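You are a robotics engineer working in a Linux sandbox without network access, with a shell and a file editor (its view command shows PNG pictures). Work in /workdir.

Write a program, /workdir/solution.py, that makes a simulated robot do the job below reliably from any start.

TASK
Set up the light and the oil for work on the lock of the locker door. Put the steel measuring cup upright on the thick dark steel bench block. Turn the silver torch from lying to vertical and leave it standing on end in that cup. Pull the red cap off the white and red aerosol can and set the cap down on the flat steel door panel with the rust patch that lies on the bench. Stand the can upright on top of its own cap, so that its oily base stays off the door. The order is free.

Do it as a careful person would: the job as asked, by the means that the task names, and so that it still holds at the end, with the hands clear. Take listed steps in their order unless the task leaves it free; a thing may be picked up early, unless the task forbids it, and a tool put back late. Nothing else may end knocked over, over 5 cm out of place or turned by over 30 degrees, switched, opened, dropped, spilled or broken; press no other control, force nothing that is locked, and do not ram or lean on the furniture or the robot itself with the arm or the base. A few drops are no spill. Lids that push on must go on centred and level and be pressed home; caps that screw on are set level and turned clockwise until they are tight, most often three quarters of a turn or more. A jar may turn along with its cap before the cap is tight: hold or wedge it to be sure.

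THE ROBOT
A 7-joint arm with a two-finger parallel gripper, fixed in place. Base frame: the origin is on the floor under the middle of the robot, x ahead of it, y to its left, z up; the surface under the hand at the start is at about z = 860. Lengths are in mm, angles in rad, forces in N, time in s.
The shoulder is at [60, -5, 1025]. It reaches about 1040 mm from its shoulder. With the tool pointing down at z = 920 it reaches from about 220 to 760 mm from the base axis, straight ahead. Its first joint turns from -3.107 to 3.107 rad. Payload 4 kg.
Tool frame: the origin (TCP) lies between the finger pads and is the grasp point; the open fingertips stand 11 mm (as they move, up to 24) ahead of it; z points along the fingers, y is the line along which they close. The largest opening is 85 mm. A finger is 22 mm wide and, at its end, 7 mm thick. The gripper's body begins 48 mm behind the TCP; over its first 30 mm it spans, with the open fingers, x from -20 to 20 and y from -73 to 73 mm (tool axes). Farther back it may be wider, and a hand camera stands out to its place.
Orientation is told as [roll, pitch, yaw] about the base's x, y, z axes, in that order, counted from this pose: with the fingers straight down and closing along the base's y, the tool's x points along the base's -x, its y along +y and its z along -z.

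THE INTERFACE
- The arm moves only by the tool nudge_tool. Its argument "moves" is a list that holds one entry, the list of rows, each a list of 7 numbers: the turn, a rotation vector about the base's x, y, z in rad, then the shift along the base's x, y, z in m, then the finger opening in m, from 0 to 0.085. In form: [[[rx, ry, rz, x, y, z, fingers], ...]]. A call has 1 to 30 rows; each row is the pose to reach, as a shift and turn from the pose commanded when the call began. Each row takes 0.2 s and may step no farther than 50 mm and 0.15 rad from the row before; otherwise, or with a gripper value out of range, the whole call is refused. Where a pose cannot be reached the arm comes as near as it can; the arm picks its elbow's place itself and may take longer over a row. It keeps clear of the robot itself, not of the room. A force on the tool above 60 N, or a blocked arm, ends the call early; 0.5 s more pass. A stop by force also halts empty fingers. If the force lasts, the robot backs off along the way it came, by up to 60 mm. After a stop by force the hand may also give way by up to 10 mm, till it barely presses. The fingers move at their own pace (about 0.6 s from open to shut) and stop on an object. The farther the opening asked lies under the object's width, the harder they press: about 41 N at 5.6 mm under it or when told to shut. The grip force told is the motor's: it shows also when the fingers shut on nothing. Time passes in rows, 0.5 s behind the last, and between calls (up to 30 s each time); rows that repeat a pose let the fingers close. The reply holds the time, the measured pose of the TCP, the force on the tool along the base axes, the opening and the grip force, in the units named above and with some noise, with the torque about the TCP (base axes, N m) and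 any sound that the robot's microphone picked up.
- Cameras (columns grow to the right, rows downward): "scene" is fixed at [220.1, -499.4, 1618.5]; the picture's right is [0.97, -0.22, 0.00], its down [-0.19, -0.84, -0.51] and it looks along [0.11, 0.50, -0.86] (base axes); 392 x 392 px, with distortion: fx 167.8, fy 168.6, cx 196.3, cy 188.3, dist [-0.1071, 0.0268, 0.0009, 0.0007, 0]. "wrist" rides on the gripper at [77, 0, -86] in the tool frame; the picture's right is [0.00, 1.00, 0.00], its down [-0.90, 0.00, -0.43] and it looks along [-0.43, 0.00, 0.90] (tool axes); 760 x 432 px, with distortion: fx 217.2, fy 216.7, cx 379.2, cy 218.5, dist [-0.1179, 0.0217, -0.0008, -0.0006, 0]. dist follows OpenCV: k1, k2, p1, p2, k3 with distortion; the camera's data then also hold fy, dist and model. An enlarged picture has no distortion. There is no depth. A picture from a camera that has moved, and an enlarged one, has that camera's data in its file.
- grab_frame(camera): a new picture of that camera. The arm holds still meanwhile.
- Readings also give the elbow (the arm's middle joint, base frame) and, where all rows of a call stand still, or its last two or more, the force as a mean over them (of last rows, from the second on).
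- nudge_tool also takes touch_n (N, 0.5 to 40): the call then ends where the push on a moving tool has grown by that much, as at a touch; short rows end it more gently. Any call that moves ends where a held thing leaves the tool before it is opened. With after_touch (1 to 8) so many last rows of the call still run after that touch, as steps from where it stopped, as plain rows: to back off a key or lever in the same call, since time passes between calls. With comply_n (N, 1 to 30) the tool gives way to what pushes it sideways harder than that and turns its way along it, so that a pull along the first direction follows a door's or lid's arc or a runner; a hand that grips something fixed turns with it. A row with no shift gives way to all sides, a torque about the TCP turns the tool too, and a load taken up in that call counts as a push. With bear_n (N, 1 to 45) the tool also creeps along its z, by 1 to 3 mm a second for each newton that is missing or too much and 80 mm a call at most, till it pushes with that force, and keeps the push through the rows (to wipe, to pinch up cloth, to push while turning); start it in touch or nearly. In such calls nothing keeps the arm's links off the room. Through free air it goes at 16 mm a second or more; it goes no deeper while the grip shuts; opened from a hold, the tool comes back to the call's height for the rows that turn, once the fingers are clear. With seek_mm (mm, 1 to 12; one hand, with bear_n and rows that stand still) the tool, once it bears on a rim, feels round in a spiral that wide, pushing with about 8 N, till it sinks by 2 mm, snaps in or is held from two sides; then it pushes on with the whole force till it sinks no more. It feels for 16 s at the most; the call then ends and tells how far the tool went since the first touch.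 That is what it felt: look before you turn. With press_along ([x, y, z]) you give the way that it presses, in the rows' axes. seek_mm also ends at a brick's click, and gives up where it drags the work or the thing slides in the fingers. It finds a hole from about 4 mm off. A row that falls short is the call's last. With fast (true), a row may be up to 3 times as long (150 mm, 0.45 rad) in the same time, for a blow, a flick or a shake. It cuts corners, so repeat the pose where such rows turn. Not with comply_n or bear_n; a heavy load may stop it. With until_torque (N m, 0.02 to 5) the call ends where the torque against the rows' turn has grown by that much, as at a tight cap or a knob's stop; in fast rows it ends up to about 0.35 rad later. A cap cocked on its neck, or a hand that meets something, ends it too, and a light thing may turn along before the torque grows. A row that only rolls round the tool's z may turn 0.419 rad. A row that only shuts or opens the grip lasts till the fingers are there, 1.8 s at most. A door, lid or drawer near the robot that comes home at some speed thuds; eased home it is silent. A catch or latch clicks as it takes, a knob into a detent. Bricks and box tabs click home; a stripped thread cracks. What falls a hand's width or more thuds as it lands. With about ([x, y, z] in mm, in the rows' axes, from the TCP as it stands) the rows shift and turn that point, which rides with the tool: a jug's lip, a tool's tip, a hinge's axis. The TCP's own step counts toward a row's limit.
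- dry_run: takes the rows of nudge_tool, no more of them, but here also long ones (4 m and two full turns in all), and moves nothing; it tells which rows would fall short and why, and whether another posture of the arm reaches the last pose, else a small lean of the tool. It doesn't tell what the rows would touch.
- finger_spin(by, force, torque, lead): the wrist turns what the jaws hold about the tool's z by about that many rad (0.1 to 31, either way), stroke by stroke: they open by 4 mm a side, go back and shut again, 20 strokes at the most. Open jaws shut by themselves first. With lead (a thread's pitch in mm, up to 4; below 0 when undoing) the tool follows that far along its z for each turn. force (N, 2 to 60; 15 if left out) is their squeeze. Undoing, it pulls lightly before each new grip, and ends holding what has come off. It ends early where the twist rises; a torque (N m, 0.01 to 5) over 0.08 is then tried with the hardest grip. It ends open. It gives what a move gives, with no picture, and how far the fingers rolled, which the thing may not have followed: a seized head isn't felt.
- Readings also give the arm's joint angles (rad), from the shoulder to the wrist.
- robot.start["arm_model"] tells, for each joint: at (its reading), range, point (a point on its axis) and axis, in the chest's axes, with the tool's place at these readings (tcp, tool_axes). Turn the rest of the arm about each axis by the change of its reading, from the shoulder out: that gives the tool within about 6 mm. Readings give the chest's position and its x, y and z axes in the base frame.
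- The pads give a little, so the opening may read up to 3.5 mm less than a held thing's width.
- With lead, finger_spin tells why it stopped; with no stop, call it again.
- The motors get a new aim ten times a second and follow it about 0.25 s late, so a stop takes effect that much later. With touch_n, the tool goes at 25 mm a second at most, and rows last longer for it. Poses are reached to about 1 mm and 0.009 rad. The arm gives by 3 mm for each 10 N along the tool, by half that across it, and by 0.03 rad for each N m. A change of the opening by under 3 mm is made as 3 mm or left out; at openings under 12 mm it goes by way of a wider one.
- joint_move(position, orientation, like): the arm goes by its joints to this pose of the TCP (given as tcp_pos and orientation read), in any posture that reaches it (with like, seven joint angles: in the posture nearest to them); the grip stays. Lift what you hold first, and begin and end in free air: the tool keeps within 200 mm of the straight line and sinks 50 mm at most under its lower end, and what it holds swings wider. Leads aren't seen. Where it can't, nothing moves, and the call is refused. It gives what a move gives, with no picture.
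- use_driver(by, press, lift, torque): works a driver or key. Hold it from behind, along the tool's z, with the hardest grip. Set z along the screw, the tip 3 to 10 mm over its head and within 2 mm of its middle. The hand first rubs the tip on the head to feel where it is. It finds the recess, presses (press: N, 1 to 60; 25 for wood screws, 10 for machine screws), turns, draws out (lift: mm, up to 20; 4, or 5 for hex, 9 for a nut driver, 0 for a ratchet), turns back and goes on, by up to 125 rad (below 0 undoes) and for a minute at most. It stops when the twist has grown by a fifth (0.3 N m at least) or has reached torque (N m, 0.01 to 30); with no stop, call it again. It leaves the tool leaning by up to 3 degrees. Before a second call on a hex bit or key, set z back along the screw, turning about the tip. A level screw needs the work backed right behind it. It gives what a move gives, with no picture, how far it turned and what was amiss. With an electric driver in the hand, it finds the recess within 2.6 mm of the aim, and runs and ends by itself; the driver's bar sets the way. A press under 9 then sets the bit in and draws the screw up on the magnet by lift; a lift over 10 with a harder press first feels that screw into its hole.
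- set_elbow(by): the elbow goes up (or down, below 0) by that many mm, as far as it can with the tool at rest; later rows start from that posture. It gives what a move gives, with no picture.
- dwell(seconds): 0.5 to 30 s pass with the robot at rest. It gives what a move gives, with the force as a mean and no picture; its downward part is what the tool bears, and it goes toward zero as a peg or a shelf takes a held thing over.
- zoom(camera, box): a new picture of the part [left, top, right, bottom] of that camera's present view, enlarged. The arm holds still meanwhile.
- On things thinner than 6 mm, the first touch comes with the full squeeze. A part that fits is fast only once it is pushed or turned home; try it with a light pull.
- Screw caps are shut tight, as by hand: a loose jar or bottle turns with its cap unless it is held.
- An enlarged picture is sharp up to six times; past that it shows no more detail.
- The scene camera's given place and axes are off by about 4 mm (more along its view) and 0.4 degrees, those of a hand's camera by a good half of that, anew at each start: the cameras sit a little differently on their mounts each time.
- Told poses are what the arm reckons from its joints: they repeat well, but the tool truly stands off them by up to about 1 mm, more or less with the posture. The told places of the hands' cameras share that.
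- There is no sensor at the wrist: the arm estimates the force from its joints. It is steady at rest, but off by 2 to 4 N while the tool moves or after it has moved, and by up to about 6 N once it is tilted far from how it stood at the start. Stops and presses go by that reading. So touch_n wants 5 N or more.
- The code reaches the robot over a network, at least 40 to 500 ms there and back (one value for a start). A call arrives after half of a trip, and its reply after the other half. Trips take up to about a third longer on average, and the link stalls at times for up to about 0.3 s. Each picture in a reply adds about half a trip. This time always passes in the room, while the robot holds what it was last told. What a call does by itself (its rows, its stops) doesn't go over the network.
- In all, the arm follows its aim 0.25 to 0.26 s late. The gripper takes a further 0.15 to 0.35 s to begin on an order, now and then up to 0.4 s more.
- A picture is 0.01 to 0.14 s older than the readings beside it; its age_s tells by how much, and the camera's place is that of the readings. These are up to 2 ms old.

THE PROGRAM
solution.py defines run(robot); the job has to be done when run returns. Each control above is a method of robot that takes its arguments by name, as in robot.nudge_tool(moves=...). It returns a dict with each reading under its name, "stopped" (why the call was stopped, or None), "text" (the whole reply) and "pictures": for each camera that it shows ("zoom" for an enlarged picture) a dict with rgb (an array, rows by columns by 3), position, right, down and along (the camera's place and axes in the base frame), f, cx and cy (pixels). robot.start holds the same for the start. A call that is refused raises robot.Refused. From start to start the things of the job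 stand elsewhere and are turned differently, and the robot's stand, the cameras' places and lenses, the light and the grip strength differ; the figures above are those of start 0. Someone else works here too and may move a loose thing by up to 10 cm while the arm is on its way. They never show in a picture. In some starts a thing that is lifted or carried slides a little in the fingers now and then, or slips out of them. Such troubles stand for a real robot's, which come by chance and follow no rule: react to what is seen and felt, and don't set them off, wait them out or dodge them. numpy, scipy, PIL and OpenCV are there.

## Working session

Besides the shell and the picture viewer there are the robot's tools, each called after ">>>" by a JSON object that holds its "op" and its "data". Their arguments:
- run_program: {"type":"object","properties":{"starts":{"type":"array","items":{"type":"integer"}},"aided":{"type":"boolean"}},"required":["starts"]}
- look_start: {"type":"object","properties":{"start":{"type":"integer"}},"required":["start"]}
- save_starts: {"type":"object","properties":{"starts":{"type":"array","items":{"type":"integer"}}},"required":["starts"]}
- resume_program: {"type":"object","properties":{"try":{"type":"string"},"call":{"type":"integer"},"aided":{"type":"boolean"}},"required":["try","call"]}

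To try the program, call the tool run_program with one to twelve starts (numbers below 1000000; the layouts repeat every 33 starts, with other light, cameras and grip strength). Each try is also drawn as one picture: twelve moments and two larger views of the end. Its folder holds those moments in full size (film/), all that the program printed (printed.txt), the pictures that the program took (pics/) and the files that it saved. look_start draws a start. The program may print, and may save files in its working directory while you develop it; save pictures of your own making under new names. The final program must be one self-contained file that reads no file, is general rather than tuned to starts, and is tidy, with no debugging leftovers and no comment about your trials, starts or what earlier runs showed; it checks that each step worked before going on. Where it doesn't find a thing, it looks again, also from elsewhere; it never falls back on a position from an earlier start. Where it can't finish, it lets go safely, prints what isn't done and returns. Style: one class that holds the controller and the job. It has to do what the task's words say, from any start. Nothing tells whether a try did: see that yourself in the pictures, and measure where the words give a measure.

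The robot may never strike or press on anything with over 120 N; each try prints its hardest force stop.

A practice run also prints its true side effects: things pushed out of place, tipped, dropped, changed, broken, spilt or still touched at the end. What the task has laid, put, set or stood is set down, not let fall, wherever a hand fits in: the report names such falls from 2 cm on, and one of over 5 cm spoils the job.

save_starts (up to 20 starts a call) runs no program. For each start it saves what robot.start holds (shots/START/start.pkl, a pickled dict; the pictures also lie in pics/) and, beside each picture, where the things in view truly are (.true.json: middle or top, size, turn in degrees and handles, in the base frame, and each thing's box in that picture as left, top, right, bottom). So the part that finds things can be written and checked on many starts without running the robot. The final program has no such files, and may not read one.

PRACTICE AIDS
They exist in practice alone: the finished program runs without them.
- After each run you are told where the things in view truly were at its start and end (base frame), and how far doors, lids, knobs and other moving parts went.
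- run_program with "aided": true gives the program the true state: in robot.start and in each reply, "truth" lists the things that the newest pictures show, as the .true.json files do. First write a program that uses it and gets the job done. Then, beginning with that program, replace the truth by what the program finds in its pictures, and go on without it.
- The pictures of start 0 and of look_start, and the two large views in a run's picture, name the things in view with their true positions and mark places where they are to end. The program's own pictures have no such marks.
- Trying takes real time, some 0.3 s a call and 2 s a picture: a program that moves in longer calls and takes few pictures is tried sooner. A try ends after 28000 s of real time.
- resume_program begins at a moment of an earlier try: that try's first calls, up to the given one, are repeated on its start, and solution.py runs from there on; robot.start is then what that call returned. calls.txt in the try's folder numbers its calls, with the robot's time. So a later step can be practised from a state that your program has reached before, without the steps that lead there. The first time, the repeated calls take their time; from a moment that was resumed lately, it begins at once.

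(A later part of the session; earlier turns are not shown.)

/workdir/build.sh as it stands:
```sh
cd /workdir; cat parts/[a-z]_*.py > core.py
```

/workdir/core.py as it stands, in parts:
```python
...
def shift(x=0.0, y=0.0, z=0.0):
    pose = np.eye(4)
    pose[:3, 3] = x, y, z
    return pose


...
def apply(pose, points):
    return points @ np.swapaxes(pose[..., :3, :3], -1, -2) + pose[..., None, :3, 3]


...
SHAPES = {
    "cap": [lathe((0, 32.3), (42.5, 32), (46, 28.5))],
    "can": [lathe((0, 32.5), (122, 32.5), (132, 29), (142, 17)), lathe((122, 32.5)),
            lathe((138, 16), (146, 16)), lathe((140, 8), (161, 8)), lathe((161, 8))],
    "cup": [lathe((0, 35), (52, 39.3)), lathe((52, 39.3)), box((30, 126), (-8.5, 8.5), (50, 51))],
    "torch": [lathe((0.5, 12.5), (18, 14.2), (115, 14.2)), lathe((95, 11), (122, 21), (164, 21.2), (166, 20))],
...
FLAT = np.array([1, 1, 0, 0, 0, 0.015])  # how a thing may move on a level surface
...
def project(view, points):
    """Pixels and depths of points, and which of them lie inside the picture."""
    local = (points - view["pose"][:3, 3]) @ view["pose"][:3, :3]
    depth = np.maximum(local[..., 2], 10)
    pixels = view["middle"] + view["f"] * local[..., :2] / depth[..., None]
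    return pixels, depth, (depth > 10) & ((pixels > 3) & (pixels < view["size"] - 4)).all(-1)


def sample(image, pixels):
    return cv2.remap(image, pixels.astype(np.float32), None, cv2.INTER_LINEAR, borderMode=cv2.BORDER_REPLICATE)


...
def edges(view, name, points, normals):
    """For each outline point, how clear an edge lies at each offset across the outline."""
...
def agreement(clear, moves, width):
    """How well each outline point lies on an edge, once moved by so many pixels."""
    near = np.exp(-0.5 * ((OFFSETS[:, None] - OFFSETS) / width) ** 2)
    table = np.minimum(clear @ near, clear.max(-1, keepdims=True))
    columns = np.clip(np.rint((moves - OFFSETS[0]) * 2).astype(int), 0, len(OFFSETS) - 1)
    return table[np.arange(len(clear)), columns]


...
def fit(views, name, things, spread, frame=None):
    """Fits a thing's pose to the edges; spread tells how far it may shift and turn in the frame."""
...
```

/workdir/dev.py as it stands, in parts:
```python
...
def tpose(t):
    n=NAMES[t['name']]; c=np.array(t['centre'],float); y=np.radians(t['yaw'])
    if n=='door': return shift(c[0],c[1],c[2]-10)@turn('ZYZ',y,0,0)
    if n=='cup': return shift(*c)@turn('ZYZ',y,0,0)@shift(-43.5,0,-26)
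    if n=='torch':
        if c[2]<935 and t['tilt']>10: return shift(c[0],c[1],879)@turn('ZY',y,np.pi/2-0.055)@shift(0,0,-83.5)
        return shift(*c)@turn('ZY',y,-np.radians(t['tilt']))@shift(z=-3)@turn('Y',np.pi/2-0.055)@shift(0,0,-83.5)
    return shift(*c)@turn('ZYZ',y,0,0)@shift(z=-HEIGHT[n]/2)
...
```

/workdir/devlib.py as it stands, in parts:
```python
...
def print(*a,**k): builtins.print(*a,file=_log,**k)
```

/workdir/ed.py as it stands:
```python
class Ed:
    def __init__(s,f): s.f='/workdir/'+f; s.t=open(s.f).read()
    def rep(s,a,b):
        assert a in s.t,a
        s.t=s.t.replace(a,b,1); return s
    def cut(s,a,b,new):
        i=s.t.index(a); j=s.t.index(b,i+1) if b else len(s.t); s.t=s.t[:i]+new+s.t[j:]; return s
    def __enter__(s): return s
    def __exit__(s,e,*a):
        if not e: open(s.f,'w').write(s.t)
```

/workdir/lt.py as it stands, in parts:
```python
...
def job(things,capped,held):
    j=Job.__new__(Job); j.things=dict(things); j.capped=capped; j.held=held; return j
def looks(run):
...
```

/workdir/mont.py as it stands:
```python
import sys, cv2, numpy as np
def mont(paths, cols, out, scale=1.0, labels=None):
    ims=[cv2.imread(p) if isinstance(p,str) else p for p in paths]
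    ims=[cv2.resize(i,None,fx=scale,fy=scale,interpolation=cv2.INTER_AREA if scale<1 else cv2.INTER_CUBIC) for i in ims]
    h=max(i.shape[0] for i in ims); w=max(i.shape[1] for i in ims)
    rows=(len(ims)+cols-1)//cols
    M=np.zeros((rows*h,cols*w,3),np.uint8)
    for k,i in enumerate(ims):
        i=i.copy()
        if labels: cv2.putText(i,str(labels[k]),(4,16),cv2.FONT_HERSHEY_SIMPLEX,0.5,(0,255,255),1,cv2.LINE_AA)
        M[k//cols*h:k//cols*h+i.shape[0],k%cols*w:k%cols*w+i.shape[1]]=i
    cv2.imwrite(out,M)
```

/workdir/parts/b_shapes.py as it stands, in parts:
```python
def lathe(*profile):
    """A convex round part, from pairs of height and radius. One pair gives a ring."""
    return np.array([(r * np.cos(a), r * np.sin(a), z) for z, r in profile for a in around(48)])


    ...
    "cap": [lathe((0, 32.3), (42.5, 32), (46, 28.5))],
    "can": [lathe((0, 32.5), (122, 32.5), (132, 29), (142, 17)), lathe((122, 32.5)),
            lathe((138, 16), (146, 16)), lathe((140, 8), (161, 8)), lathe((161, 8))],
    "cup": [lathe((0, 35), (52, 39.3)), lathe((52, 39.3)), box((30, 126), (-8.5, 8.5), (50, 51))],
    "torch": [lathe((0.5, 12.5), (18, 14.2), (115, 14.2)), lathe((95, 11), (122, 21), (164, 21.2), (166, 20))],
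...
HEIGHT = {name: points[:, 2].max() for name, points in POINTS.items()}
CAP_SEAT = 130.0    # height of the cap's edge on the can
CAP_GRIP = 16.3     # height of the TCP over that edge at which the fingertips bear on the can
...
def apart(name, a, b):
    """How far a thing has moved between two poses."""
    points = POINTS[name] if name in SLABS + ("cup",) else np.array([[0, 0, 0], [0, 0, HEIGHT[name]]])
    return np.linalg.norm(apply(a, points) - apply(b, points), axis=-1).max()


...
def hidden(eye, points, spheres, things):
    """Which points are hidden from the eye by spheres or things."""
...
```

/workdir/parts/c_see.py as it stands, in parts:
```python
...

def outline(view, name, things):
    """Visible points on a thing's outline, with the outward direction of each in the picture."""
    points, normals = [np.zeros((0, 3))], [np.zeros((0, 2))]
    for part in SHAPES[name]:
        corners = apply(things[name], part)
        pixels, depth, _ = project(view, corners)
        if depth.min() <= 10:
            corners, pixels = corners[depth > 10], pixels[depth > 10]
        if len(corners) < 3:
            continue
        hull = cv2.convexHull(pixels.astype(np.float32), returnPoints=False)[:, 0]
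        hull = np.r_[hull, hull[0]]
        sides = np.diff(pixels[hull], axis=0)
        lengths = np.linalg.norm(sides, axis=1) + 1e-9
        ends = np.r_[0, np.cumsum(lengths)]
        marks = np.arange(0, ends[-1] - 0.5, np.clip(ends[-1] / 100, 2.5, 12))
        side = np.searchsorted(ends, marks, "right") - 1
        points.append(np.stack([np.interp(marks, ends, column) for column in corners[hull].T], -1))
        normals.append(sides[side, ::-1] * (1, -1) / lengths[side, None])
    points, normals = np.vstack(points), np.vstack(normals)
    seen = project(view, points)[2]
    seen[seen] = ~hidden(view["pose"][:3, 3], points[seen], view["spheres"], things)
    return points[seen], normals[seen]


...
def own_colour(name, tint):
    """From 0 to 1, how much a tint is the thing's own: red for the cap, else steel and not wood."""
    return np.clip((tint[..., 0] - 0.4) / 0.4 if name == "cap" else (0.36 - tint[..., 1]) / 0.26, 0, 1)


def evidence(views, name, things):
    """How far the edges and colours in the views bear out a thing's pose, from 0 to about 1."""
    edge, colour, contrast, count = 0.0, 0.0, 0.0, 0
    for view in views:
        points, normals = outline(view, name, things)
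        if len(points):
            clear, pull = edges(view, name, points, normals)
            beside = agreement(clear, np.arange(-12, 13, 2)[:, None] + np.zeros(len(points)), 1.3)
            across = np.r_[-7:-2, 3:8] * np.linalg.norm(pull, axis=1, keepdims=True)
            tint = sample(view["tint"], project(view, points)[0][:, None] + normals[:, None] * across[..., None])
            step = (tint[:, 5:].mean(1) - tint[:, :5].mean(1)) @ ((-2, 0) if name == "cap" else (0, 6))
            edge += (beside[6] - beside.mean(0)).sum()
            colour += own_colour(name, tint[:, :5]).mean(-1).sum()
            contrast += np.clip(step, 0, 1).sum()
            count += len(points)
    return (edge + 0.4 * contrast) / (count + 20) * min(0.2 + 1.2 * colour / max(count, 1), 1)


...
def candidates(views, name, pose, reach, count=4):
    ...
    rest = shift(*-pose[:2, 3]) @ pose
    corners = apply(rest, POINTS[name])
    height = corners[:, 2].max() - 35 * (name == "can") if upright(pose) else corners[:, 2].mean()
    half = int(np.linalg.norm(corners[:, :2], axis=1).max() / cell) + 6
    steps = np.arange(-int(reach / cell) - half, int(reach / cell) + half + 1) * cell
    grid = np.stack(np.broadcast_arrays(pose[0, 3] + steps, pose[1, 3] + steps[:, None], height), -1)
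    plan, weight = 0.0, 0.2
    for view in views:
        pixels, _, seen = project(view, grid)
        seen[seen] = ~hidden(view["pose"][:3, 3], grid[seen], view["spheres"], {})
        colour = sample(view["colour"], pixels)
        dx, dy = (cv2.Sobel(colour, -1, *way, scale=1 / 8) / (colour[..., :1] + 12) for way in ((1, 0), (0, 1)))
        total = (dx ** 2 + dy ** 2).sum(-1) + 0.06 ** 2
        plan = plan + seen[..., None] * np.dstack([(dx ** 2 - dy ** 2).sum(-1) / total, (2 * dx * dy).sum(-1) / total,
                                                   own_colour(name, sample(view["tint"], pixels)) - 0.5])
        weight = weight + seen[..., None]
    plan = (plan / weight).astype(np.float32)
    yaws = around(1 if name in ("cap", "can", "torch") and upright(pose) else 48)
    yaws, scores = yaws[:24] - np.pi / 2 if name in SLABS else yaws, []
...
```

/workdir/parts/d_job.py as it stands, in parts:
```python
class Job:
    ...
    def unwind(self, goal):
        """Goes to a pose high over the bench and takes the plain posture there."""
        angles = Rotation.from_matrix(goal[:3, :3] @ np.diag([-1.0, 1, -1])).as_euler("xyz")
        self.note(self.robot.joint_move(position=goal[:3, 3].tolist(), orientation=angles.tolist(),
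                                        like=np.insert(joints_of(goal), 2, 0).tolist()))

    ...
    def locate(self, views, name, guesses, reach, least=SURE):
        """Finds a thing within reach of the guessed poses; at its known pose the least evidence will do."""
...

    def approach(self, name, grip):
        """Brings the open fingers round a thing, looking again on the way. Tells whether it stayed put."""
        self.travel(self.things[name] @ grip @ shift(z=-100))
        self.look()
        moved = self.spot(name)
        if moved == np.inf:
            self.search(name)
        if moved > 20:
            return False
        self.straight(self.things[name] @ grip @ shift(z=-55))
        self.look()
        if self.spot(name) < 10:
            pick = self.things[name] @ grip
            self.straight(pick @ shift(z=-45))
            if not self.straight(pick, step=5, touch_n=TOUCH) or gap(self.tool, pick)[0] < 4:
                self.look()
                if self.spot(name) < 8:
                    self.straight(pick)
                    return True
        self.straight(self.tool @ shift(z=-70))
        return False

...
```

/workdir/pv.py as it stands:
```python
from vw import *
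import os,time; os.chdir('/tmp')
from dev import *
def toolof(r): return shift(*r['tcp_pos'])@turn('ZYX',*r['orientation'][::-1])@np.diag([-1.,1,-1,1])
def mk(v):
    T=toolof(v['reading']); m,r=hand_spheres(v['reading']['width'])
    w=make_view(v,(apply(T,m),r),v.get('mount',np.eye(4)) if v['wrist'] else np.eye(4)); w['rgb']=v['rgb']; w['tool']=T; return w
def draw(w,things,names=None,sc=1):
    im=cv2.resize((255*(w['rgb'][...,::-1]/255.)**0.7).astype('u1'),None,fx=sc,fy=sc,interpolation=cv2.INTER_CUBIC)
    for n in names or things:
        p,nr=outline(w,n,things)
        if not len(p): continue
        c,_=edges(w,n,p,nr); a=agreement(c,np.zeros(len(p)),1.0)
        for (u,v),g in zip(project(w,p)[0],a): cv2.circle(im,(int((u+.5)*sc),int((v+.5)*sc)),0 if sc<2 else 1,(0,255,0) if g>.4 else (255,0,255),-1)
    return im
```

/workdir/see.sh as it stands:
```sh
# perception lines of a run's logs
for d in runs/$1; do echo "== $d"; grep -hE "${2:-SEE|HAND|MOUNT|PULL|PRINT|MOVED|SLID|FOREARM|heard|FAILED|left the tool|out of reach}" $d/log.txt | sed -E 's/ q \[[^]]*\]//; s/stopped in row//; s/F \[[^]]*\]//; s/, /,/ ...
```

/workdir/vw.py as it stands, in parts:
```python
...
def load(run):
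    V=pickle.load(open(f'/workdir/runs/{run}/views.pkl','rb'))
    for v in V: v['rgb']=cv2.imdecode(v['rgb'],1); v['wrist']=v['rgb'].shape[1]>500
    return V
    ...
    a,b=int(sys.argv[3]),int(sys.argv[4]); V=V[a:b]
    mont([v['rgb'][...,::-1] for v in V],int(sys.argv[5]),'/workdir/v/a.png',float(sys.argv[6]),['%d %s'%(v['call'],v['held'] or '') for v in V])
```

```bash
cd /workdir && cat vw.py; cat > canv.py <<'E'
from pv import *
ims=[];lab=[]
for run,call in (('020_start2',35),('020_start3',35),('020_start5',35),('020_start10',35)):
    V=[v for v in load(run) if v['wrist'] and v['kind']=='zoom' and 'approach' in v['tag'] and 'can' in v['truth'] and v['truth']['cap']['centre'][2]<950 ] if 0 else [v for v in load(run) if v['wrist'] and v['kind']=='zoom' and 'can' in v['truth'] and v['things'] and 'cap' in v['things'] and v['things']['cap'][2,3]<900 and not v['held']]
    V=[v for v in V if v['position'][2]<1060][:1]
    for v in V:
        w=mk(v); P=tpose(v['truth']['can']); eye=w['pose'][:3,3]
        a=np.arctan2(*(eye-P[:3,3])[1::-1]); print(run,v['call'],(eye-P[:3,3]).round())
        zs=np.arange(170,-15,-0.33); an=a+np.linspace(-1.2,1.2,160)
        pts=P[:3,3]+np.stack(np.broadcast_arrays(32.5*np.cos(an),32.5*np.sin(an),zs[:,None]),-1)
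        un=sample(w['rgb'],project(w,pts)[0])
        s=np.arange(-50,50,0.33); pts=P[:3,3]+np.stack(np.broadcast_arrays(-s*np.sin(a),s*np.cos(a),zs[:,None]),-1)
        pl=sample(w['rgb'],project(w,pts)[0])
        im=np.hstack([un,pl])[...,::-1].copy(); im=(255*(im/255.)**0.7).astype('u1')
        for z in range(0,170,10):
            r=int((170-z)/0.33); cv2.line(im,(0,r),(8,r),(0,255,0)); cv2.putText(im,str(z),(10,r+4),0,0.35,(0,255,0))
        ims.append(im); lab.append(run)
mont(ims,4,'/workdir/v/a.png',1,lab)
E
python canv.py
```

```text
import pickle,cv2,sys,glob,numpy as np
sys.path.insert(0,'/workdir')
from mont import mont
def load(run):
    V=pickle.load(open(f'/workdir/runs/{run}/views.pkl','rb'))
    for v in V: v['rgb']=cv2.imdecode(v['rgb'],1); v['wrist']=v['rgb'].shape[1]>500
    return V
if __name__=='__main__':
    V=[v for v in load(sys.argv[1]) if v['kind']=='zoom' and v['wrist']==(sys.argv[2]=='w')]
    a,b=int(sys.argv[3]),int(sys.argv[4]); V=V[a:b]
    mont([v['rgb'][...,::-1] for v in V],int(sys.argv[5]),'/workdir/v/a.png',float(sys.argv[6]),['%d %s'%(v['call'],v['held'] or '') for v in V])
020_start2 40 [-64. 189. 161.]
020_start3 43 [-67. 187. 164.]
020_start5 38 [-132.  151.  159.]
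020_start10 38 [-139.  135.  158.]
```

View /workdir/v/a.png

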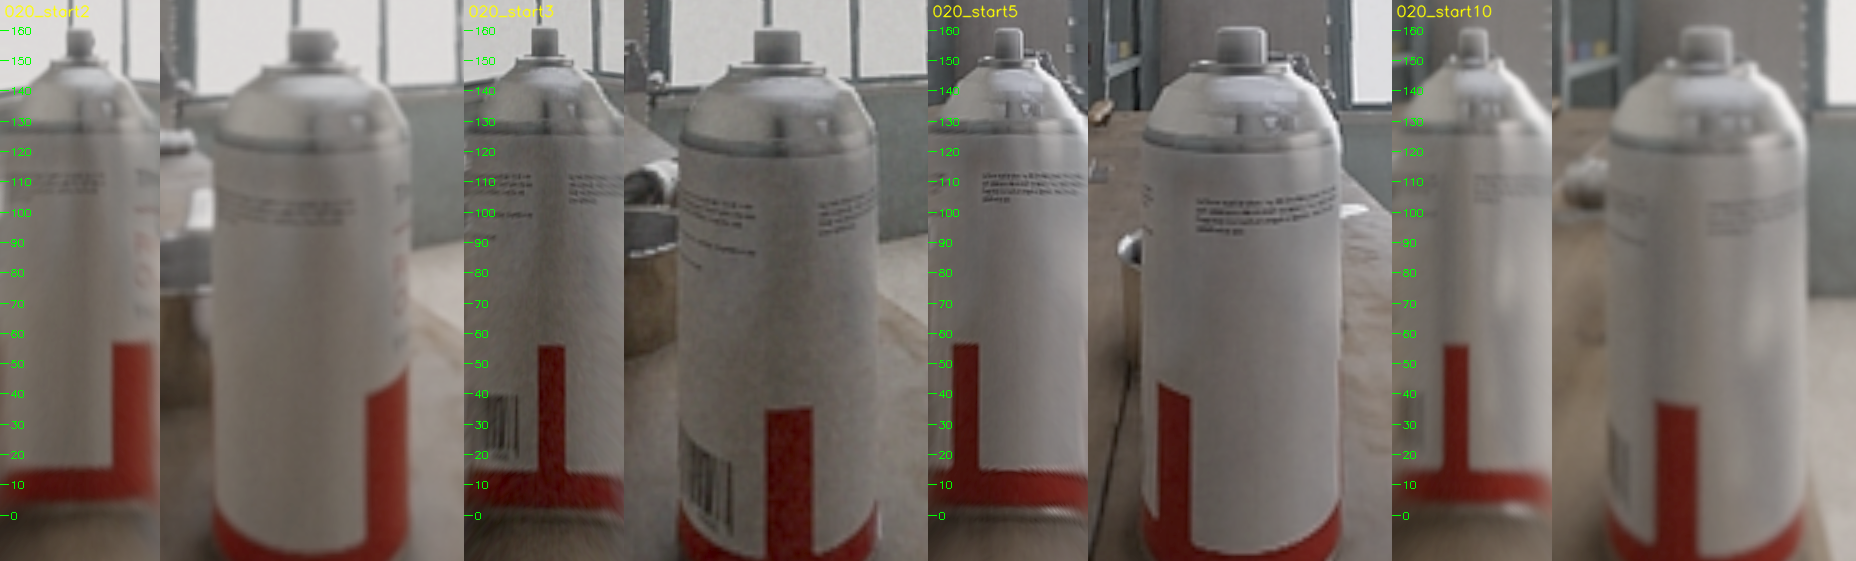

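```bash
cd /workdir && cat lt.py; ls runs | tr '\n' ' ' | cut -c1-1500; ls runs/*/views.pkl | cut -d/ -f2 | cut -d_ -f1 | uniq -c
```

```text
# offline test of locate on saved views
from pv import *
import re
M=pickle.load(open('/workdir/mounts.pkl','rb'))
def job(things,capped,held):
    j=Job.__new__(Job); j.things=dict(things); j.capped=capped; j.held=held; return j
def looks(run):
    V=[v for v in load(run) if v['wrist'] and v['kind']=='zoom'][4:]
    order=['cap','can','cup','torch']; i=0; k=0
    for v in V:
        t=v['tag']; n=order[min(i,3)]
        if 'take' in t: kind='take'; name=n
        elif 'pull_cap' in t: continue
        else:
            k+=1; kind=['lift','below','down','after'][k-1]; name=SUPPORT[n] if k==2 else n
            if k==4: k=0; i+=1
        if kind=='take' and name in v['truth'] and np.linalg.norm(np.subtract(v['reading']['tcp_pos'],v['truth'][name]['centre']))<60: kind='at'
        if name not in v['truth'] or kind in('lift','down'): continue
        w=mk(v); w['pose']=w['told']@M[run]
        yield kind,name,[w],{m:tpose(t) for m,t in v['truth'].items()},v
    S=[v for v in load(run) if v['wrist'] and v['kind']=='zoom'][1:4]; W=[mk(v) for v in S]; truth={}
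    for v,w in zip(S,W): truth.update(v['truth']); w['pose']=w['told']@M[run]
    for name in ('block','cup','torch'): yield 'survey',name,W,{m:tpose(t) for m,t in truth.items()},dict(truth=truth,held=None)
def one(run):
    rng=np.random.default_rng(1); out=[]
    for kind,name,W,things,v in looks(run):
        if ONLY and name not in ONLY: continue
        G=things[name]; a=rng.random()*7; r=rng.uniform(15,100); c=shift(*middle_of(name,G))
        P=shift(r*np.cos(a),r*np.sin(a))@c@turn('Z',rng.normal()*.2)@np.linalg.inv(c)@G
        if name=='torch' and not upright(G): P=shift(*G[:2,2]*rng.choice([-50,-25,25,50]))@G
        res=[]
        for prior in (shift(*rng.normal(size=2)*2)@G,P):
            j=job({**things,name:prior},name=='cap' and G[2,3]>980,v['held']); j.locate(W,name,[prior],130 if kind!='survey' else 600)
            F=sorted(j.found,key=lambda e:-e[0]); ok=lambda e:e[2] is not None and apart(name,e[2],G)<9
            g=next((e for e in F if ok(e)),(0,0,None)); b=next((e for e in F if not ok(e)))
            far=max([e[1] for e in F if e[2] is None or np.linalg.norm(middle_of(name,e[2])-middle_of(name,G))>90])
            res.append((g[0]-b[0],g[1],b[1],far,apart(name,g[2],G) if g[1] else 99))
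        out.append(((name,kind),res))
    return out
ONLY=sys.argv[1:]
if __name__=='__main__':
  from multiprocessing import Pool
  R={}
  for out in Pool(2).map(one,['017_start%d'%k for k in (1,2,5,6,8,9,10)]):
    for k,res in out: R.setdefault(k,[]).append(res)
  f=lambda x:' '.join('%d'%round(v*100) for v in x)
  for k,r in R.items():
    r=np.array(r); print('%-6s%-6s'%k,'sure',f(r[:,0,1]),'| margin',f(r[:,0,0]),'| moved',f(r[:,1,0]),'| far',f([r[...,3].max()]),'| err',f(r[:,0,4]/100))
003_start0 004_start0 004_start2 004_start3 004_start4 005_start0 006_start0 006_start2 006_start3 006_start4 006_start5 006_start6 007_start0 007_start2 007_start3 007_start4 007_start5 007_start7 007_start8 007_start9 008_start0 009_start0 009_start2 009_start5 009_start7 010_start1 010_start10 010_start11 010_start12 010_start13 010_start14 010_start3 010_start5 010_start6 010_start8 011_start1 012_start10 013_start4 014_start0 014_start2 015_start0 015_start2 016_start0 016_start2 017_start1 017_start10 017_start2 017_start3 017_start5 017_start6 017_start8 017_start9 018_start1 018_start5 019_start3 019_start5 020_start10 020_start2 020_start3 020_start5 
      2 014
      2 015
      2 016
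      8 017
      2 018
      2 019
      4 020
```

```bash
cd /workdir && cat > ct.py <<'E'
# can seen from the side (runs 020)
from pv import *
from lt import job
def one(run):
    rng=np.random.default_rng(2); out=[]; last=None
    V=[v for v in load(run) if v['wrist'] and v['kind']=='zoom' and 'can' in v['truth'] and v['truth']['can']['tilt']<5 and v['things'] and 'cap' in v['things'] and v['things']['cap'][2,3]<900 and not v['held']]
    seen=[]
    for v in V:
        p=np.array(v['position'])
        if any(np.linalg.norm(p-q)<22 for q in seen): continue
        seen.append(p); w=mk(v); things={m:tpose(t) for m,t in v['truth'].items()}; G=things['can']
        if np.linalg.norm(p-G[:3,3])>330: continue
        a=rng.random()*7; r=rng.uniform(15,100); res=[]
        for prior in (shift(*rng.normal(size=2)*2)@G,shift(r*np.cos(a),r*np.sin(a))@G):
            j=job({**things,'can':prior},False,None); j.locate([w],'can',[prior],130)
            F=sorted(j.found,key=lambda e:-e[0]); ok=lambda e:e[2] is not None and apart('can',e[2],G)<7
            g=next((e for e in F if ok(e)),(0,0,None)); b=next((e for e in F if not ok(e)))
            res.append('s%.2f m%.2f bad%.2f e%.1f'%(g[1],g[0]-b[0],b[1],apart('can',g[2],G) if g[1] else 99))
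        out.append('%s %d d%d z%d | %s | %s'%(run[4:],v['call'],np.linalg.norm((p-G[:3,3])[:2]),p[2]-860,*res))
    return out
if __name__=='__main__':
  from multiprocessing import Pool
  for out in Pool(2).map(one,['020_start%d'%k for k in (2,3,5,10)]): print(*out,sep='\n')
E
python - <<'E'
from ed import Ed
with Ed('parts/b_shapes.py') as e:
    e.cut('    "can": [lathe((0, 32.5)','    "cup": [lathe','''    "can": [lathe((15, 32.5), (129, 32.5), (137, 28), (146, 19)), lathe((4, 32.5)), lathe((126.5, 32.5)),
            lathe((147, 16)), lathe((147, 7.7), (160, 7.7))],
''')
E
sh build.sh; time python ct.py
```

```text
start2 40 d197 z162 | s0.31 m0.26 bad0.11 e0.4 | s0.00 m-0.23 bad0.07 e99.0
start2 48 d196 z162 | s0.32 m0.26 bad0.13 e0.5 | s0.00 m-0.22 bad0.16 e99.0
start2 280 d181 z229 | s0.48 m0.47 bad0.08 e1.7 | s0.00 m-0.31 bad0.28 e99.0
start2 282 d182 z185 | s0.26 m0.16 bad0.17 e0.8 | s0.00 m-0.15 bad0.14 e99.0
start2 285 d180 z130 | s0.05 m0.02 bad0.10 e0.6 | s0.00 m-0.11 bad0.04 e99.0
start3 43 d197 z163 | s0.32 m0.26 bad0.12 e1.4 | s0.00 m-0.25 bad0.19 e99.0
start3 51 d197 z161 | s0.37 m0.22 bad0.25 e1.4 | s0.00 m-0.39 bad0.32 e99.0
start3 283 d234 z229 | s0.04 m-0.04 bad0.14 e2.1 | s0.00 m-0.16 bad0.14 e99.0
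start3 285 d234 z185 | s0.00 m-0.10 bad0.18 e99.0 | s0.00 m-0.23 bad0.21 e99.0
start3 288 d234 z129 | s0.00 m-0.09 bad0.16 e99.0 | s0.00 m-0.13 bad0.13 e99.0
start3 328 d180 z151 | s0.00 m-0.04 bad0.10 e99.0 | s0.00 m-0.18 bad0.16 e99.0
start5 38 d197 z161 | s0.40 m0.12 bad0.35 e1.1 | s0.00 m-0.41 bad0.35 e99.0
start5 40 d143 z133 | s0.37 m0.27 bad0.18 e1.1 | s0.00 m-0.20 bad0.09 e99.0
start5 43 d178 z161 | s0.37 m0.17 bad0.32 e1.1 | s0.00 m-0.37 bad0.32 e99.0
start5 51 d196 z162 | s0.37 m0.14 bad0.33 e0.7 | s0.00 m-0.39 bad0.33 e99.0
start5 275 d186 z230 | s0.43 m0.38 bad0.14 e1.4 | s0.00 m-0.23 bad0.11 e99.0
start5 277 d188 z184 | s0.23 m0.21 bad0.11 e1.4 | s0.00 m-0.34 bad0.23 e99.0
start5 280 d187 z129 | s0.07 m0.06 bad0.08 e1.3 | s0.00 m-0.06 bad0.00 e99.0
start10 38 d197 z162 | s0.35 m0.07 bad0.34 e0.9 | s0.00 m-0.41 bad0.34 e99.0
start10 40 d144 z135 | s0.34 m0.34 bad0.07 e0.9 | s0.00 m-0.19 bad0.07 e99.0
start10 155 d256 z184 | s0.22 m0.10 bad0.19 e1.3 | s0.00 m-0.24 bad0.17 e99.0
start10 158 d255 z130 | s0.22 m0.14 bad0.14 e4.1 | s0.00 m-0.06 bad0.00 e99.0
start10 197 d142 z268 | s0.29 m0.25 bad0.12 e1.5 | s0.00 m-0.19 bad0.12 e99.0
real	0m16.819s
user	0m32.865s
sys	0m0.358s
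```

```bash
cd /workdir && python - <<'E'
from ed import Ed
with Ed('parts/b_shapes.py') as e:
    e.rep('CAP_SEAT = 130.0','BAND = lathe((9.5, 32.5))   # the middle of the red band round the foot of the can\nCAP_SEAT = 130.0')
with Ed('parts/c_see.py') as e:
    e.rep('''def outline(view''','''def visible(view, points, things):
    """Which of the points show in a view."""
    seen = project(view, points)[2]
    seen[seen] = ~hidden(view["pose"][:3, 3], points[seen], view["spheres"], things)
    return seen


def outline(view''')
    e.rep('''    seen = project(view, points)[2]
    seen[seen] = ~hidden(view["pose"][:3, 3], points[seen], view["spheres"], things)
    return points[seen], normals[seen]''','''    seen = visible(view, points, things)
    return points[seen], normals[seen]''')
    e.rep('''        pixels, _, seen = project(view, grid)
        seen[seen] = ~hidden(view["pose"][:3, 3], grid[seen], view["spheres"], {})
''','''        pixels, seen = project(view, grid)[0], visible(view, grid, {})
''')
    e.rep('''    return (edge + 0.4 * contrast) / (count + 20) * min(0.2 + 1.2 * colour / max(count, 1), 1)
''','''    sureness = (edge + 0.4 * contrast) / (count + 20) * min(0.2 + 1.2 * colour / max(count, 1), 1)
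    return sureness * (0.3 + 1.4 * banded(views, things) if name == "can" else 1)
''')
    e.rep('''def evidence(views''','''def banded(views, things):
    """The share of the can's band that looks red; a half where none of it shows."""
    band, reds = apply(things["can"], BAND), [0.5] * 3
    for view in views:
        red = own_colour("cap", sample(view["tint"], project(view, band)[0][None])[0])
        reds += list(red[visible(view, band, things)])
    return np.mean(reds)


def evidence(views''')
E
sh build.sh; python ct.py; python lt.py can
```

```text
start2 40 d197 z162 | s0.39 m0.34 bad0.11 e0.4 | s0.00 m-0.21 bad0.11 e99.0
start2 48 d196 z162 | s0.41 m0.34 bad0.13 e0.5 | s0.00 m-0.14 bad0.08 e99.0
start2 280 d181 z229 | s0.65 m0.69 bad0.03 e1.7 | s0.00 m-0.19 bad0.16 e99.0
start2 282 d182 z185 | s0.36 m0.35 bad0.08 e0.8 | s0.00 m-0.12 bad0.03 e99.0
start2 285 d180 z130 | s0.07 m0.10 bad0.04 e0.6 | s0.00 m-0.09 bad0.03 e99.0
start3 43 d197 z163 | s0.38 m0.35 bad0.10 e1.4 | s0.00 m-0.21 bad0.12 e99.0
start3 51 d197 z161 | s0.46 m0.42 bad0.10 e1.4 | s0.00 m-0.23 bad0.17 e99.0
start3 283 d234 z229 | s0.04 m0.05 bad0.05 e2.1 | s0.00 m-0.10 bad-0.00 e99.0
start3 285 d234 z185 | s0.00 m0.01 bad0.07 e99.0 | s0.00 m-0.10 bad0.08 e99.0
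start3 288 d234 z129 | s0.00 m0.00 bad0.06 e99.0 | s0.00 m-0.07 bad-0.00 e99.0
start3 328 d180 z151 | s0.00 m-0.04 bad0.10 e99.0 | s0.00 m-0.18 bad0.16 e99.0
start5 38 d197 z161 | s0.51 m0.39 bad0.19 e1.1 | s0.00 m-0.25 bad0.19 e99.0
start5 40 d143 z133 | s0.48 m0.38 bad0.18 e1.1 | s0.00 m-0.15 bad0.03 e99.0
start5 43 d178 z161 | s0.47 m0.40 bad0.13 e1.1 | s0.00 m-0.24 bad0.13 e99.0
start5 51 d196 z162 | s0.47 m0.40 bad0.17 e0.7 | s0.00 m-0.23 bad0.17 e99.0
start5 275 d186 z230 | s0.57 m0.60 bad0.06 e1.4 | s0.00 m-0.20 bad0.01 e99.0
start5 277 d188 z184 | s0.31 m0.36 bad0.04 e1.4 | s0.00 m-0.23 bad0.13 e99.0
start5 280 d187 z129 | s0.08 m0.11 bad0.03 e1.3 | s0.00 m-0.06 bad0.00 e99.0
start10 38 d197 z162 | s0.42 m0.30 bad0.18 e0.9 | s0.00 m-0.28 bad0.21 e99.0
start10 40 d144 z135 | s0.43 m0.47 bad0.02 e0.9 | s0.00 m-0.14 bad0.03 e99.0
start10 155 d256 z184 | s0.23 m0.21 bad0.08 e1.3 | s0.00 m-0.15 bad0.02 e99.0
start10 158 d255 z130 | s0.10 m0.08 bad0.08 e4.1 | s0.00 m-0.06 bad0.00 e99.0
start10 197 d142 z268 | s0.29 m0.25 bad0.12 e1.5 | s0.00 m-0.19 bad0.12 e99.0
can   take   sure 31 30 34 37 23 29 26 | margin 33 31 35 41 29 30 29 | moved 24 20 26 30 17 22 17 | far 10 | err 1 1 0 1 1 1 1
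can   at     sure 34 33 36 39 36 36 31 | margin 39 37 40 46 39 41 36 | moved 23 25 27 32 25 28 24 | far 9 | err 1 1 1 1 2 1 0
can   after  sure 21 21 30 37 21 21 21 | margin 39 41 50 60 39 39 41 | moved 11 13 21 27 11 14 12 | far 0 | err 0 1 0 0 0 1 0
```

```bash
cd /workdir && cat > cp.py <<'E'
from pv import *
from lt import looks
import core
sets={}
for run in ['020_start%d'%k for k in (2,3,5,10)]:
    V=[v for v in load(run) if v['wrist'] and v['kind']=='zoom' and 'can' in v['truth'] and v['truth']['can']['tilt']<5 and v['things'] and 'cap' in v['things'] and v['things']['cap'][2,3]<900 and not v['held'] and v['call']<52]
    for v in V:
        z=v['position'][2]-860; sets.setdefault('side' if z<170 else 'high',[]).append((mk(v),{m:tpose(t) for m,t in v['truth'].items()}))
for run in ['017_start%d'%k for k in (1,2,5,6,8,9,10)]:
    for kind,name,W,things,v in looks(run):
        if name=='can': sets.setdefault(kind,[]).append((W[0],things))
parts=list(SHAPES['can'])
for k,S in sets.items():
    acc={}
    for w,things in S:
        things={**things,'can':fit([w],'can',things,2*FLAT)}
        p,n=outline(w,'can',things)
        if not len(p): continue
        c,pull=edges(w,'can',p,n); b=agreement(c,np.arange(-12,13,2)[:,None]+np.zeros(len(p)),1.3); e=b[6]-b.mean(0)
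        L=(p-things['can'][:3,3]); z=L[:,2]; r=np.hypot(L[:,0],L[:,1])
        cls=np.where(abs(z-4)<.1,'z4',np.where(abs(z-15)<.1,'z15',np.where(abs(z-126.5)<.01,'z126',np.where(r<9,'button',np.where(abs(z-147)<.01,'z147',np.where(z>128.9,'dome','side'))))))
        for q in set(cls): acc.setdefault(q,[]).append((e[cls==q].mean(),(cls==q).sum()))
    print(k,len(S),' '.join('%s %.2f(%d)'%(q,*np.mean(a,0)) for q,a in sorted(acc.items())))
E
python cp.py
```

```text
high 14 button 0.29(13) dome 0.23(31) side 0.65(12) z126 0.26(34) z147 0.14(22) z15 0.42(13) z4 0.37(15)
side 14 button 0.24(24) dome 0.21(23) side 0.39(55) z126 0.14(30) z147 0.17(20) z15 0.53(20) z4 0.24(38)
take 7 button 0.29(29) dome 0.39(45) side 0.57(32) z126 0.42(43) z147 0.29(37) z15 0.48(21) z4 0.33(25)
at 7 button 0.10(61) dome 0.14(100) z126 0.37(45) z147 0.08(98)
after 7 button 0.41(28) dome 0.24(45) side 0.55(32) z126 0.39(43) z147 0.25(37) z15 0.46(21) z4 0.33(24)
```

```bash
cd /workdir && cat > cq.py <<'E'
from pv import *
from lt import looks
ims=[]
for run in ['017_start%d'%k for k in (1,5,9)]:
    for kind,name,W,things,v in looks(run):
        if name=='can' and kind in('at','take'):
            w=W[0]; im=draw(w,things,['can'],4); c=project(w,things['can'][:3,3]+[0,0,130])[0]*4
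            x,y=int(c[0]),int(c[1]); im=cv2.copyMakeBorder(im,400,400,400,400,0); ims.append(im[y+100:y+700,x+100:x+700])
mont(ims,3,'/workdir/v/a.png',1,['']*9)
E
python cq.py
```

```text
(no output)
```

View /workdir/v/a.png

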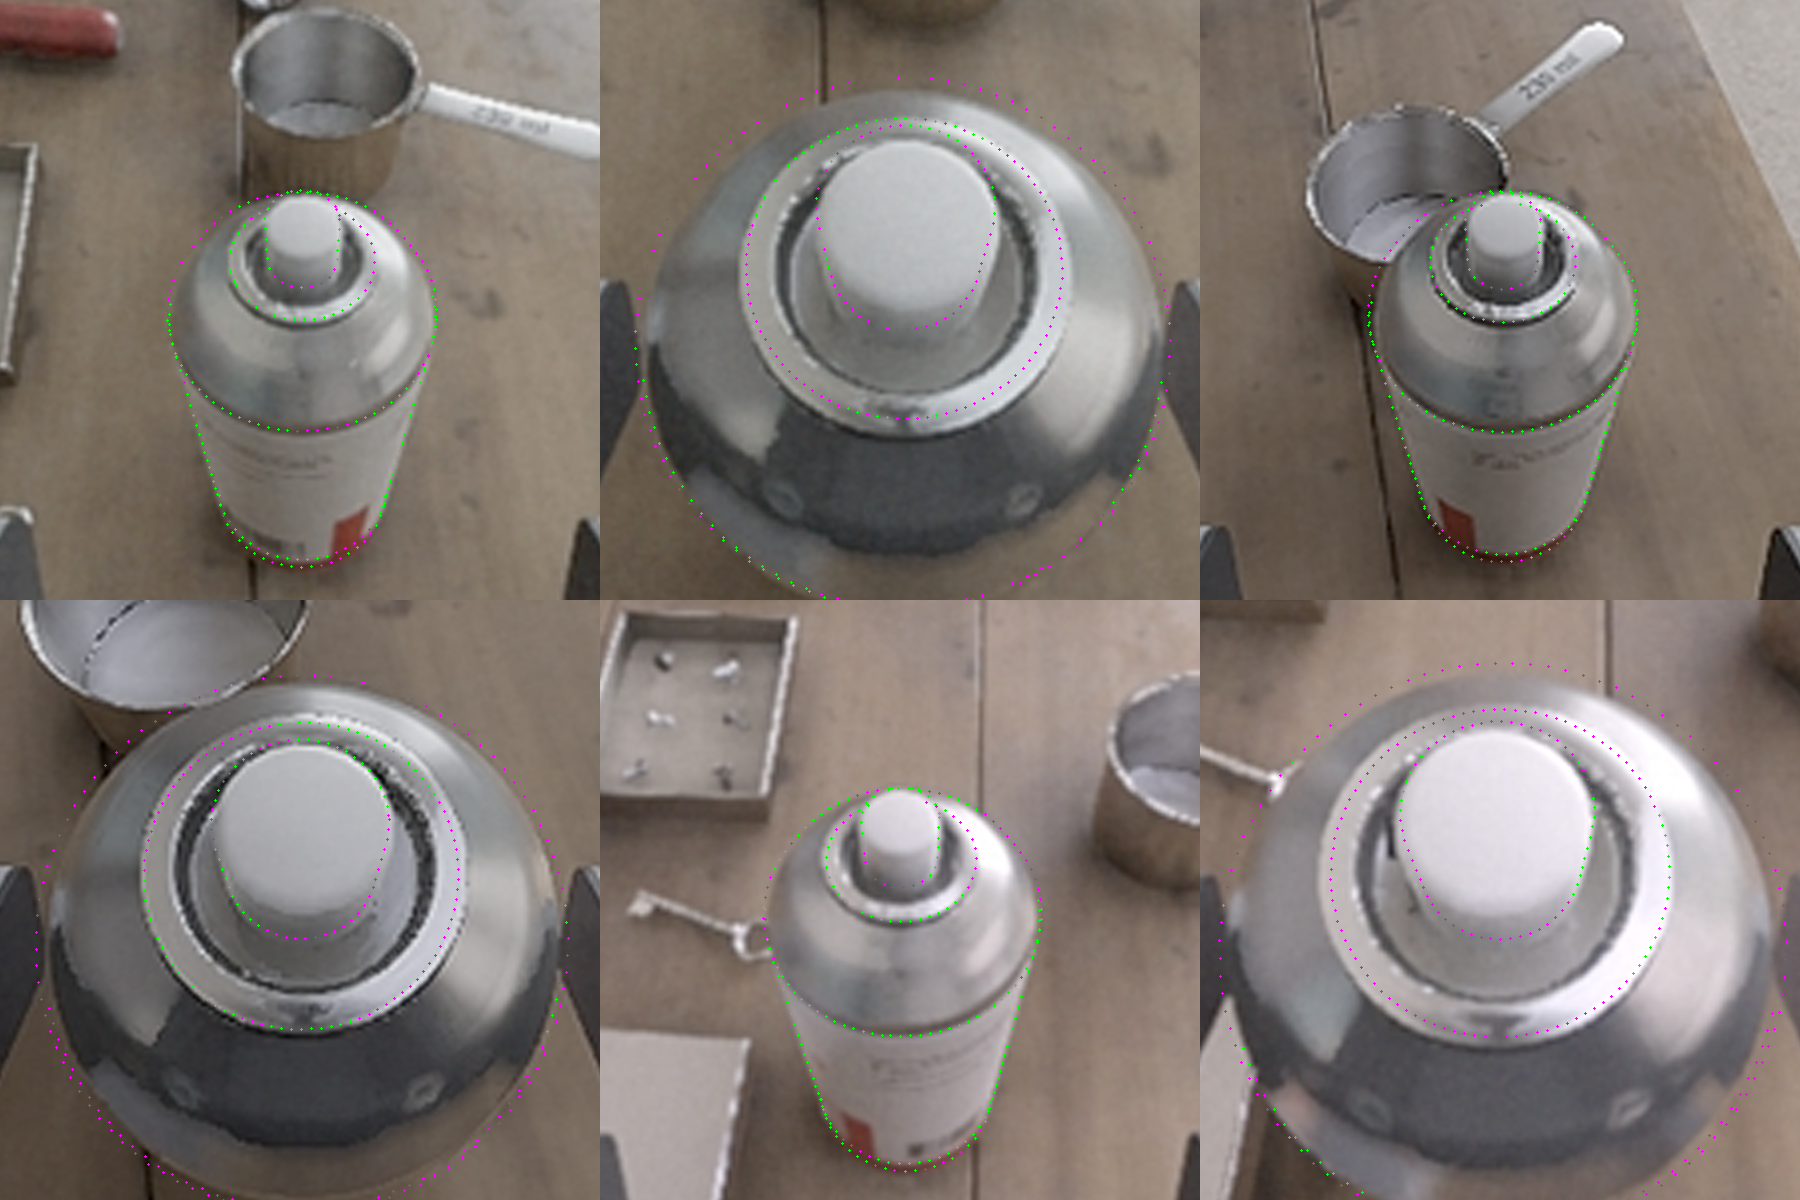

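```bash
cd /workdir && python - <<'E'
from ed import Ed
with Ed('parts/b_shapes.py') as e:
    e.cut('    "can": [lathe((15','    "cup": [lathe','''    "can": [lathe((15, 32.5), (127, 32.5), (136, 27.2), (145, 18.5)), lathe((4, 32.5)),
            lathe((126.5, 32.4)), lathe((145.5, 16.7)), lathe((143, 7.9), (160, 7.9))],
''')
with Ed('parts/c_see.py') as e:
    e.cut('def banded','def evidence','''def banded(views, things):
    """The share of the can's band that looks red; a half where too little of it shows."""
    band, red, area = apply(things["can"], BAND), 1.5, 3.0
    for view in views:
        pixels, upper = (project(view, band + things["can"][:3, 2] * up)[0] for up in (0, 5))
        weights = np.clip(np.linalg.norm(upper - pixels, axis=1) - 2, 0, 1) * visible(view, band, things)
        red += weights @ own_colour("cap", sample(view["tint"], pixels[None])[0])
        area += weights.sum()
    return red / area


''')
E
sh build.sh; python ct.py | grep -E " (38|40|43|48|51) "; python lt.py can; python cp.py
```

```text
start2 40 d197 z162 | s0.40 m0.34 bad0.12 e0.4 | s0.00 m-0.22 bad0.13 e99.0
start2 48 d196 z162 | s0.43 m0.36 bad0.13 e0.5 | s0.00 m-0.17 bad0.11 e99.0
start3 43 d197 z163 | s0.38 m0.28 bad0.16 e1.4 | s0.00 m-0.25 bad0.16 e99.0
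start3 51 d197 z161 | s0.46 m0.39 bad0.17 e1.3 | s0.00 m-0.24 bad0.18 e99.0
start5 38 d197 z161 | s0.53 m0.39 bad0.20 e1.1 | s0.00 m-0.26 bad0.20 e99.0
start5 40 d143 z133 | s0.46 m0.40 bad0.14 e1.1 | s0.00 m-0.15 bad0.10 e99.0
start5 43 d178 z161 | s0.48 m0.40 bad0.14 e1.2 | s0.00 m-0.25 bad0.14 e99.0
start5 51 d196 z162 | s0.47 m0.39 bad0.18 e0.6 | s0.00 m-0.25 bad0.18 e99.0
start10 38 d197 z162 | s0.45 m0.31 bad0.20 e0.9 | s0.00 m-0.26 bad0.19 e99.0
start10 40 d144 z135 | s0.38 m0.43 bad0.02 e0.9 | s0.00 m-0.14 bad0.02 e99.0
can   take   sure 70 64 67 68 58 68 56 | margin 59 56 56 64 58 59 52 | moved 62 48 55 60 50 59 40 | far 23 | err 1 1 0 2 0 0 1
can   at     sure 54 56 57 62 53 54 43 | margin 53 56 56 67 56 46 48 | moved 46 40 34 52 37 40 34 | far 14 | err 1 0 1 1 1 1 1
can   after  sure 53 52 55 63 59 52 50 | margin 71 72 75 86 77 70 70 | moved 38 41 41 49 42 44 39 | far 0 | err 1 2 0 1 0 1 1
high 14 button 0.27(13) dome 0.08(25) side 0.39(38) z126 0.30(42) z15 0.40(13) z4 0.35(15)
side 14 button 0.26(21) dome 0.19(40) side 0.38(56) z126 0.14(30) z15 0.52(21) z4 0.24(38)
take 7 button 0.46(21) dome 0.36(60) side 0.49(54) z126 0.43(58) z15 0.48(21) z4 0.36(25)
at 7 button 0.17(45) dome 0.26(108) side 0.34(91) z126 0.44(99)
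after 7 button 0.53(20) dome 0.29(59) side 0.42(54) z126 0.36(57) z15 0.46(21) z4 0.36(24)
```

```bash
cd /workdir && grep -E "travel|unwind|joint" runs/020_start2/log.txt | grep -v SEE | awk '!s[$0]++' | sed -E 's/ F \[.*//; s/, /,/g' | awk 'NR<14 || NR>58' | cut -c1-110 | head -40; grep -n "FOREARM" runs/020_start*/log.txt | wc -l
```

```text
3 t4  survey overviews unwind [352,274,1230.1] q [0.5,0.2,0.0,1.1,-0.3,1.8,1.4]
5 t7 survey overviews travel [377,244,1229.6] q [0.7,0.0,0.0,1.3,-0.0,1.5,0.0]
7 t11 survey overviews travel [442,120,1230.5] q [0.7,0.2,0.2,1.1,0.3,1.8,-1.3]
9 t14 survey overviews travel [525,-68,1229.7] q [0.1,0.2,0.3,1.1,-0.1,1.6,0.1]
11 t24 take approach travel [408,254,1106.4] q [0.6,0.3,-0.1,1.3,0.0,1.5,-0.1]
26 t40 t carry go_to_see travel [436,504,980.3] q [0.9,0.8,-0.1,0.8,0.1,1.5,-0.3]
28 t42 go put travel [491,548,941.4] q [0.9,1.2,-0.0,0.2,0.0,1.8,-0.2]
39 t57 take approach travel [382,330,1026.9] q [1.2,0.8,-0.0,1.0,0.6,1.9,0.8]
41 t61  search overviews travel [344,252,1230.4] q [0.4,0.1,-0.1,1.2,-0.3,1.8,1.3]
43 t64  search overviews travel [367,224,1229.7] q [0.5,-0.0,-0.2,1.3,-0.0,1.5,0.0]
45 t68  search overviews travel [426,104,1230.1] q [0.5,0.1,-0.1,1.2,0.3,1.8,-1.4]
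47 t76 take approach travel [368,322,1026.5] q [1.0,0.7,-0.4,1.2,0.8,1.9,0.7]
49 t80  search overviews travel [344,253,1230.1] q [0.1,0.2,-0.5,1.2,-0.2,1.8,1.3]
145 t308  search overviews travel [344,253,1230.3] q [0.1,0.2,-0.5,1.2,-0.2,1.8,1.3]
147 t312  search overviews travel [367,223,1229.3] q [0.2,-0.0,-0.4,1.3,-0.0,1.5,0.0]
149 t316  search overviews travel [426,104,1230.2] q [0.3,0.1,-0.3,1.2,0.4,1.8,-1.4]
151 t324 take approach travel [368,323,1027.1] q [1.0,0.7,-0.4,1.3,0.8,1.9,0.7]
153 t328  search overviews travel [344,252,1229.9] q [0.1,0.2,-0.5,1.2,-0.2,1.8,1.3]
155 t332  search overviews travel [367,224,1230.0] q [0.2,-0.0,-0.4,1.3,-0.0,1.5,0.0]
157 t335  search overviews travel [426,103,1229.8] q [0.2,0.1,-0.3,1.2,0.4,1.8,-1.4]
159 t344 take approach travel [366,323,1026.7] q [1.1,0.7,-0.4,1.3,0.8,1.9,0.7]
161 t347  search overviews travel [344,254,1230.3] q [0.1,0.2,-0.5,1.2,-0.2,1.8,1.3]
163 t351  search overviews travel [367,223,1229.7] q [0.2,-0.0,-0.4,1.3,-0.0,1.5,0.0]
165 t355  search overviews travel [426,105,1230.8] q [0.3,0.1,-0.3,1.2,0.4,1.8,-1.4]
167 t363 take approach travel [368,323,1026.3] q [1.1,0.7,-0.3,1.2,0.8,1.9,0.7]
169 t367  search overviews travel [344,253,1230.5] q [0.1,0.2,-0.5,1.2,-0.2,1.8,1.3]
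171 t370  search overviews travel [367,224,1229.8] q [0.2,-0.0,-0.4,1.3,-0.0,1.5,0.0]
173 t374  search overviews travel [425,104,1230.2] q [0.3,0.1,-0.3,1.2,0.4,1.8,-1.4]
177 t384  search overviews travel [344,253,1229.2] q [-0.1,0.2,-0.7,1.2,-0.2,1.8,1.3]
179 t388  search overviews travel [367,223,1230.4] q [0.0,-0.0,-0.6,1.3,-0.0,1.5,0.0]
181 t391  search overviews travel [425,104,1229.8] q [0.1,0.2,-0.5,1.2,0.4,1.8,-1.4]
183 t400 take approach travel [368,323,1027.2] q [1.0,0.7,-0.3,1.2,0.8,1.9,0.7]
185 t404  search overviews travel [344,253,1230.1] q [0.1,0.2,-0.5,1.2,-0.2,1.8,1.3]
187 t407  search overviews travel [367,223,1230.4] q [0.2,-0.0,-0.4,1.3,-0.0,1.5,0.0]
189 t411  search overviews travel [425,104,1229.2] q [0.3,0.1,-0.3,1.2,0.4,1.8,-1.4]
191 t419 take approach travel [368,323,1026.4] q [1.0,0.8,-0.4,1.2,0.8,1.9,0.7]
193 t423  search overviews travel [344,253,1231.4] q [0.1,0.2,-0.5,1.2,-0.2,1.8,1.3]
195 t427  search overviews travel [367,224,1229.8] q [0.2,-0.0,-0.4,1.3,-0.0,1.5,0.0]
197 t430  search overviews travel [426,104,1229.8] q [0.2,0.1,-0.3,1.2,0.4,1.8,-1.4]
199 t439 take approach travel [368,324,1026.2] q [1.0,0.8,-0.4,1.2,0.8,1.9,0.7]
20
```

```bash
cd /workdir && for s in 2 3; do grep -vE "SEE|HAND|zoom|MOUNT" runs/020_start$s/log.txt | sed -E 's/ F \[.*(FOREARM.*)/ \1/; s/ F \[.*//; s/, /,/g' | awk '$1>'$([ $s = 2 ] && echo 245 || echo 250) | grep -E "travel|FOREARM" | cut -c1-120 | head -9; echo; done
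```

```text
247 t553 take approach travel [368,322,1026.1] q [1.0,0.7,-0.4,1.3,0.8,1.9,0.7]
249 t557  search overviews travel [344,253,1231.4] q [0.1,0.2,-0.5,1.2,-0.2,1.8,1.3]
251 t561  search overviews travel [367,223,1229.1] q [0.2,-0.0,-0.4,1.3,-0.0,1.5,0.0]
253 t564  search overviews travel [426,105,1229.8] q [0.3,0.1,-0.3,1.2,0.4,1.8,-1.4]
255 t573 take approach travel [368,323,1027.4] q [1.1,0.7,-0.3,1.2,0.8,1.9,0.7]
257 t576  search overviews travel [344,253,1229.7] q [0.1,0.2,-0.5,1.2,-0.2,1.8,1.3]
259 t580  search overviews travel [367,224,1230.4] q [0.2,-0.0,-0.4,1.3,-0.0,1.5,0.0]
261 t584  search overviews travel [425,104,1229.7] q [0.3,0.1,-0.3,1.2,0.3,1.8,-1.4]
263 t592 take approach travel [368,323,1027.5] q [1.0,0.7,-0.4,1.2,0.8,1.9,0.7]

252 t623  search overviews travel [366,226,1230.3] q [-0.1,0.2,-0.6,1.2,-0.2,1.8,1.3]
254 t627  search overviews travel [386,194,1229.9] q [-0.0,-0.0,-0.5,1.3,-0.0,1.5,0.0]
256 t631  search overviews travel [434,70,1229.3] q [0.1,0.2,-0.4,1.2,0.4,1.8,-1.4]
258 t640 take approach travel [397,294,1027.6] q [0.9,0.7,-0.4,1.3,0.9,1.9,0.7]
260 t644  search overviews travel [367,225,1230.1] q [-0.1,0.2,-0.6,1.2,-0.2,1.8,1.3]
262 t648  search overviews travel [387,193,1230.1] q [0.0,-0.0,-0.5,1.3,-0.0,1.5,0.0]
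264 t652  search overviews travel [433,70,1229.3] q [0.1,0.1,-0.4,1.2,0.4,1.8,-1.4]
266 t662 take approach travel [397,294,1027.0] q [0.9,0.7,-0.5,1.3,0.9,1.9,0.7]
268 t666  search overviews travel [366,225,1230.7] q [-0.1,0.2,-0.6,1.2,-0.2,1.8,1.3]
```

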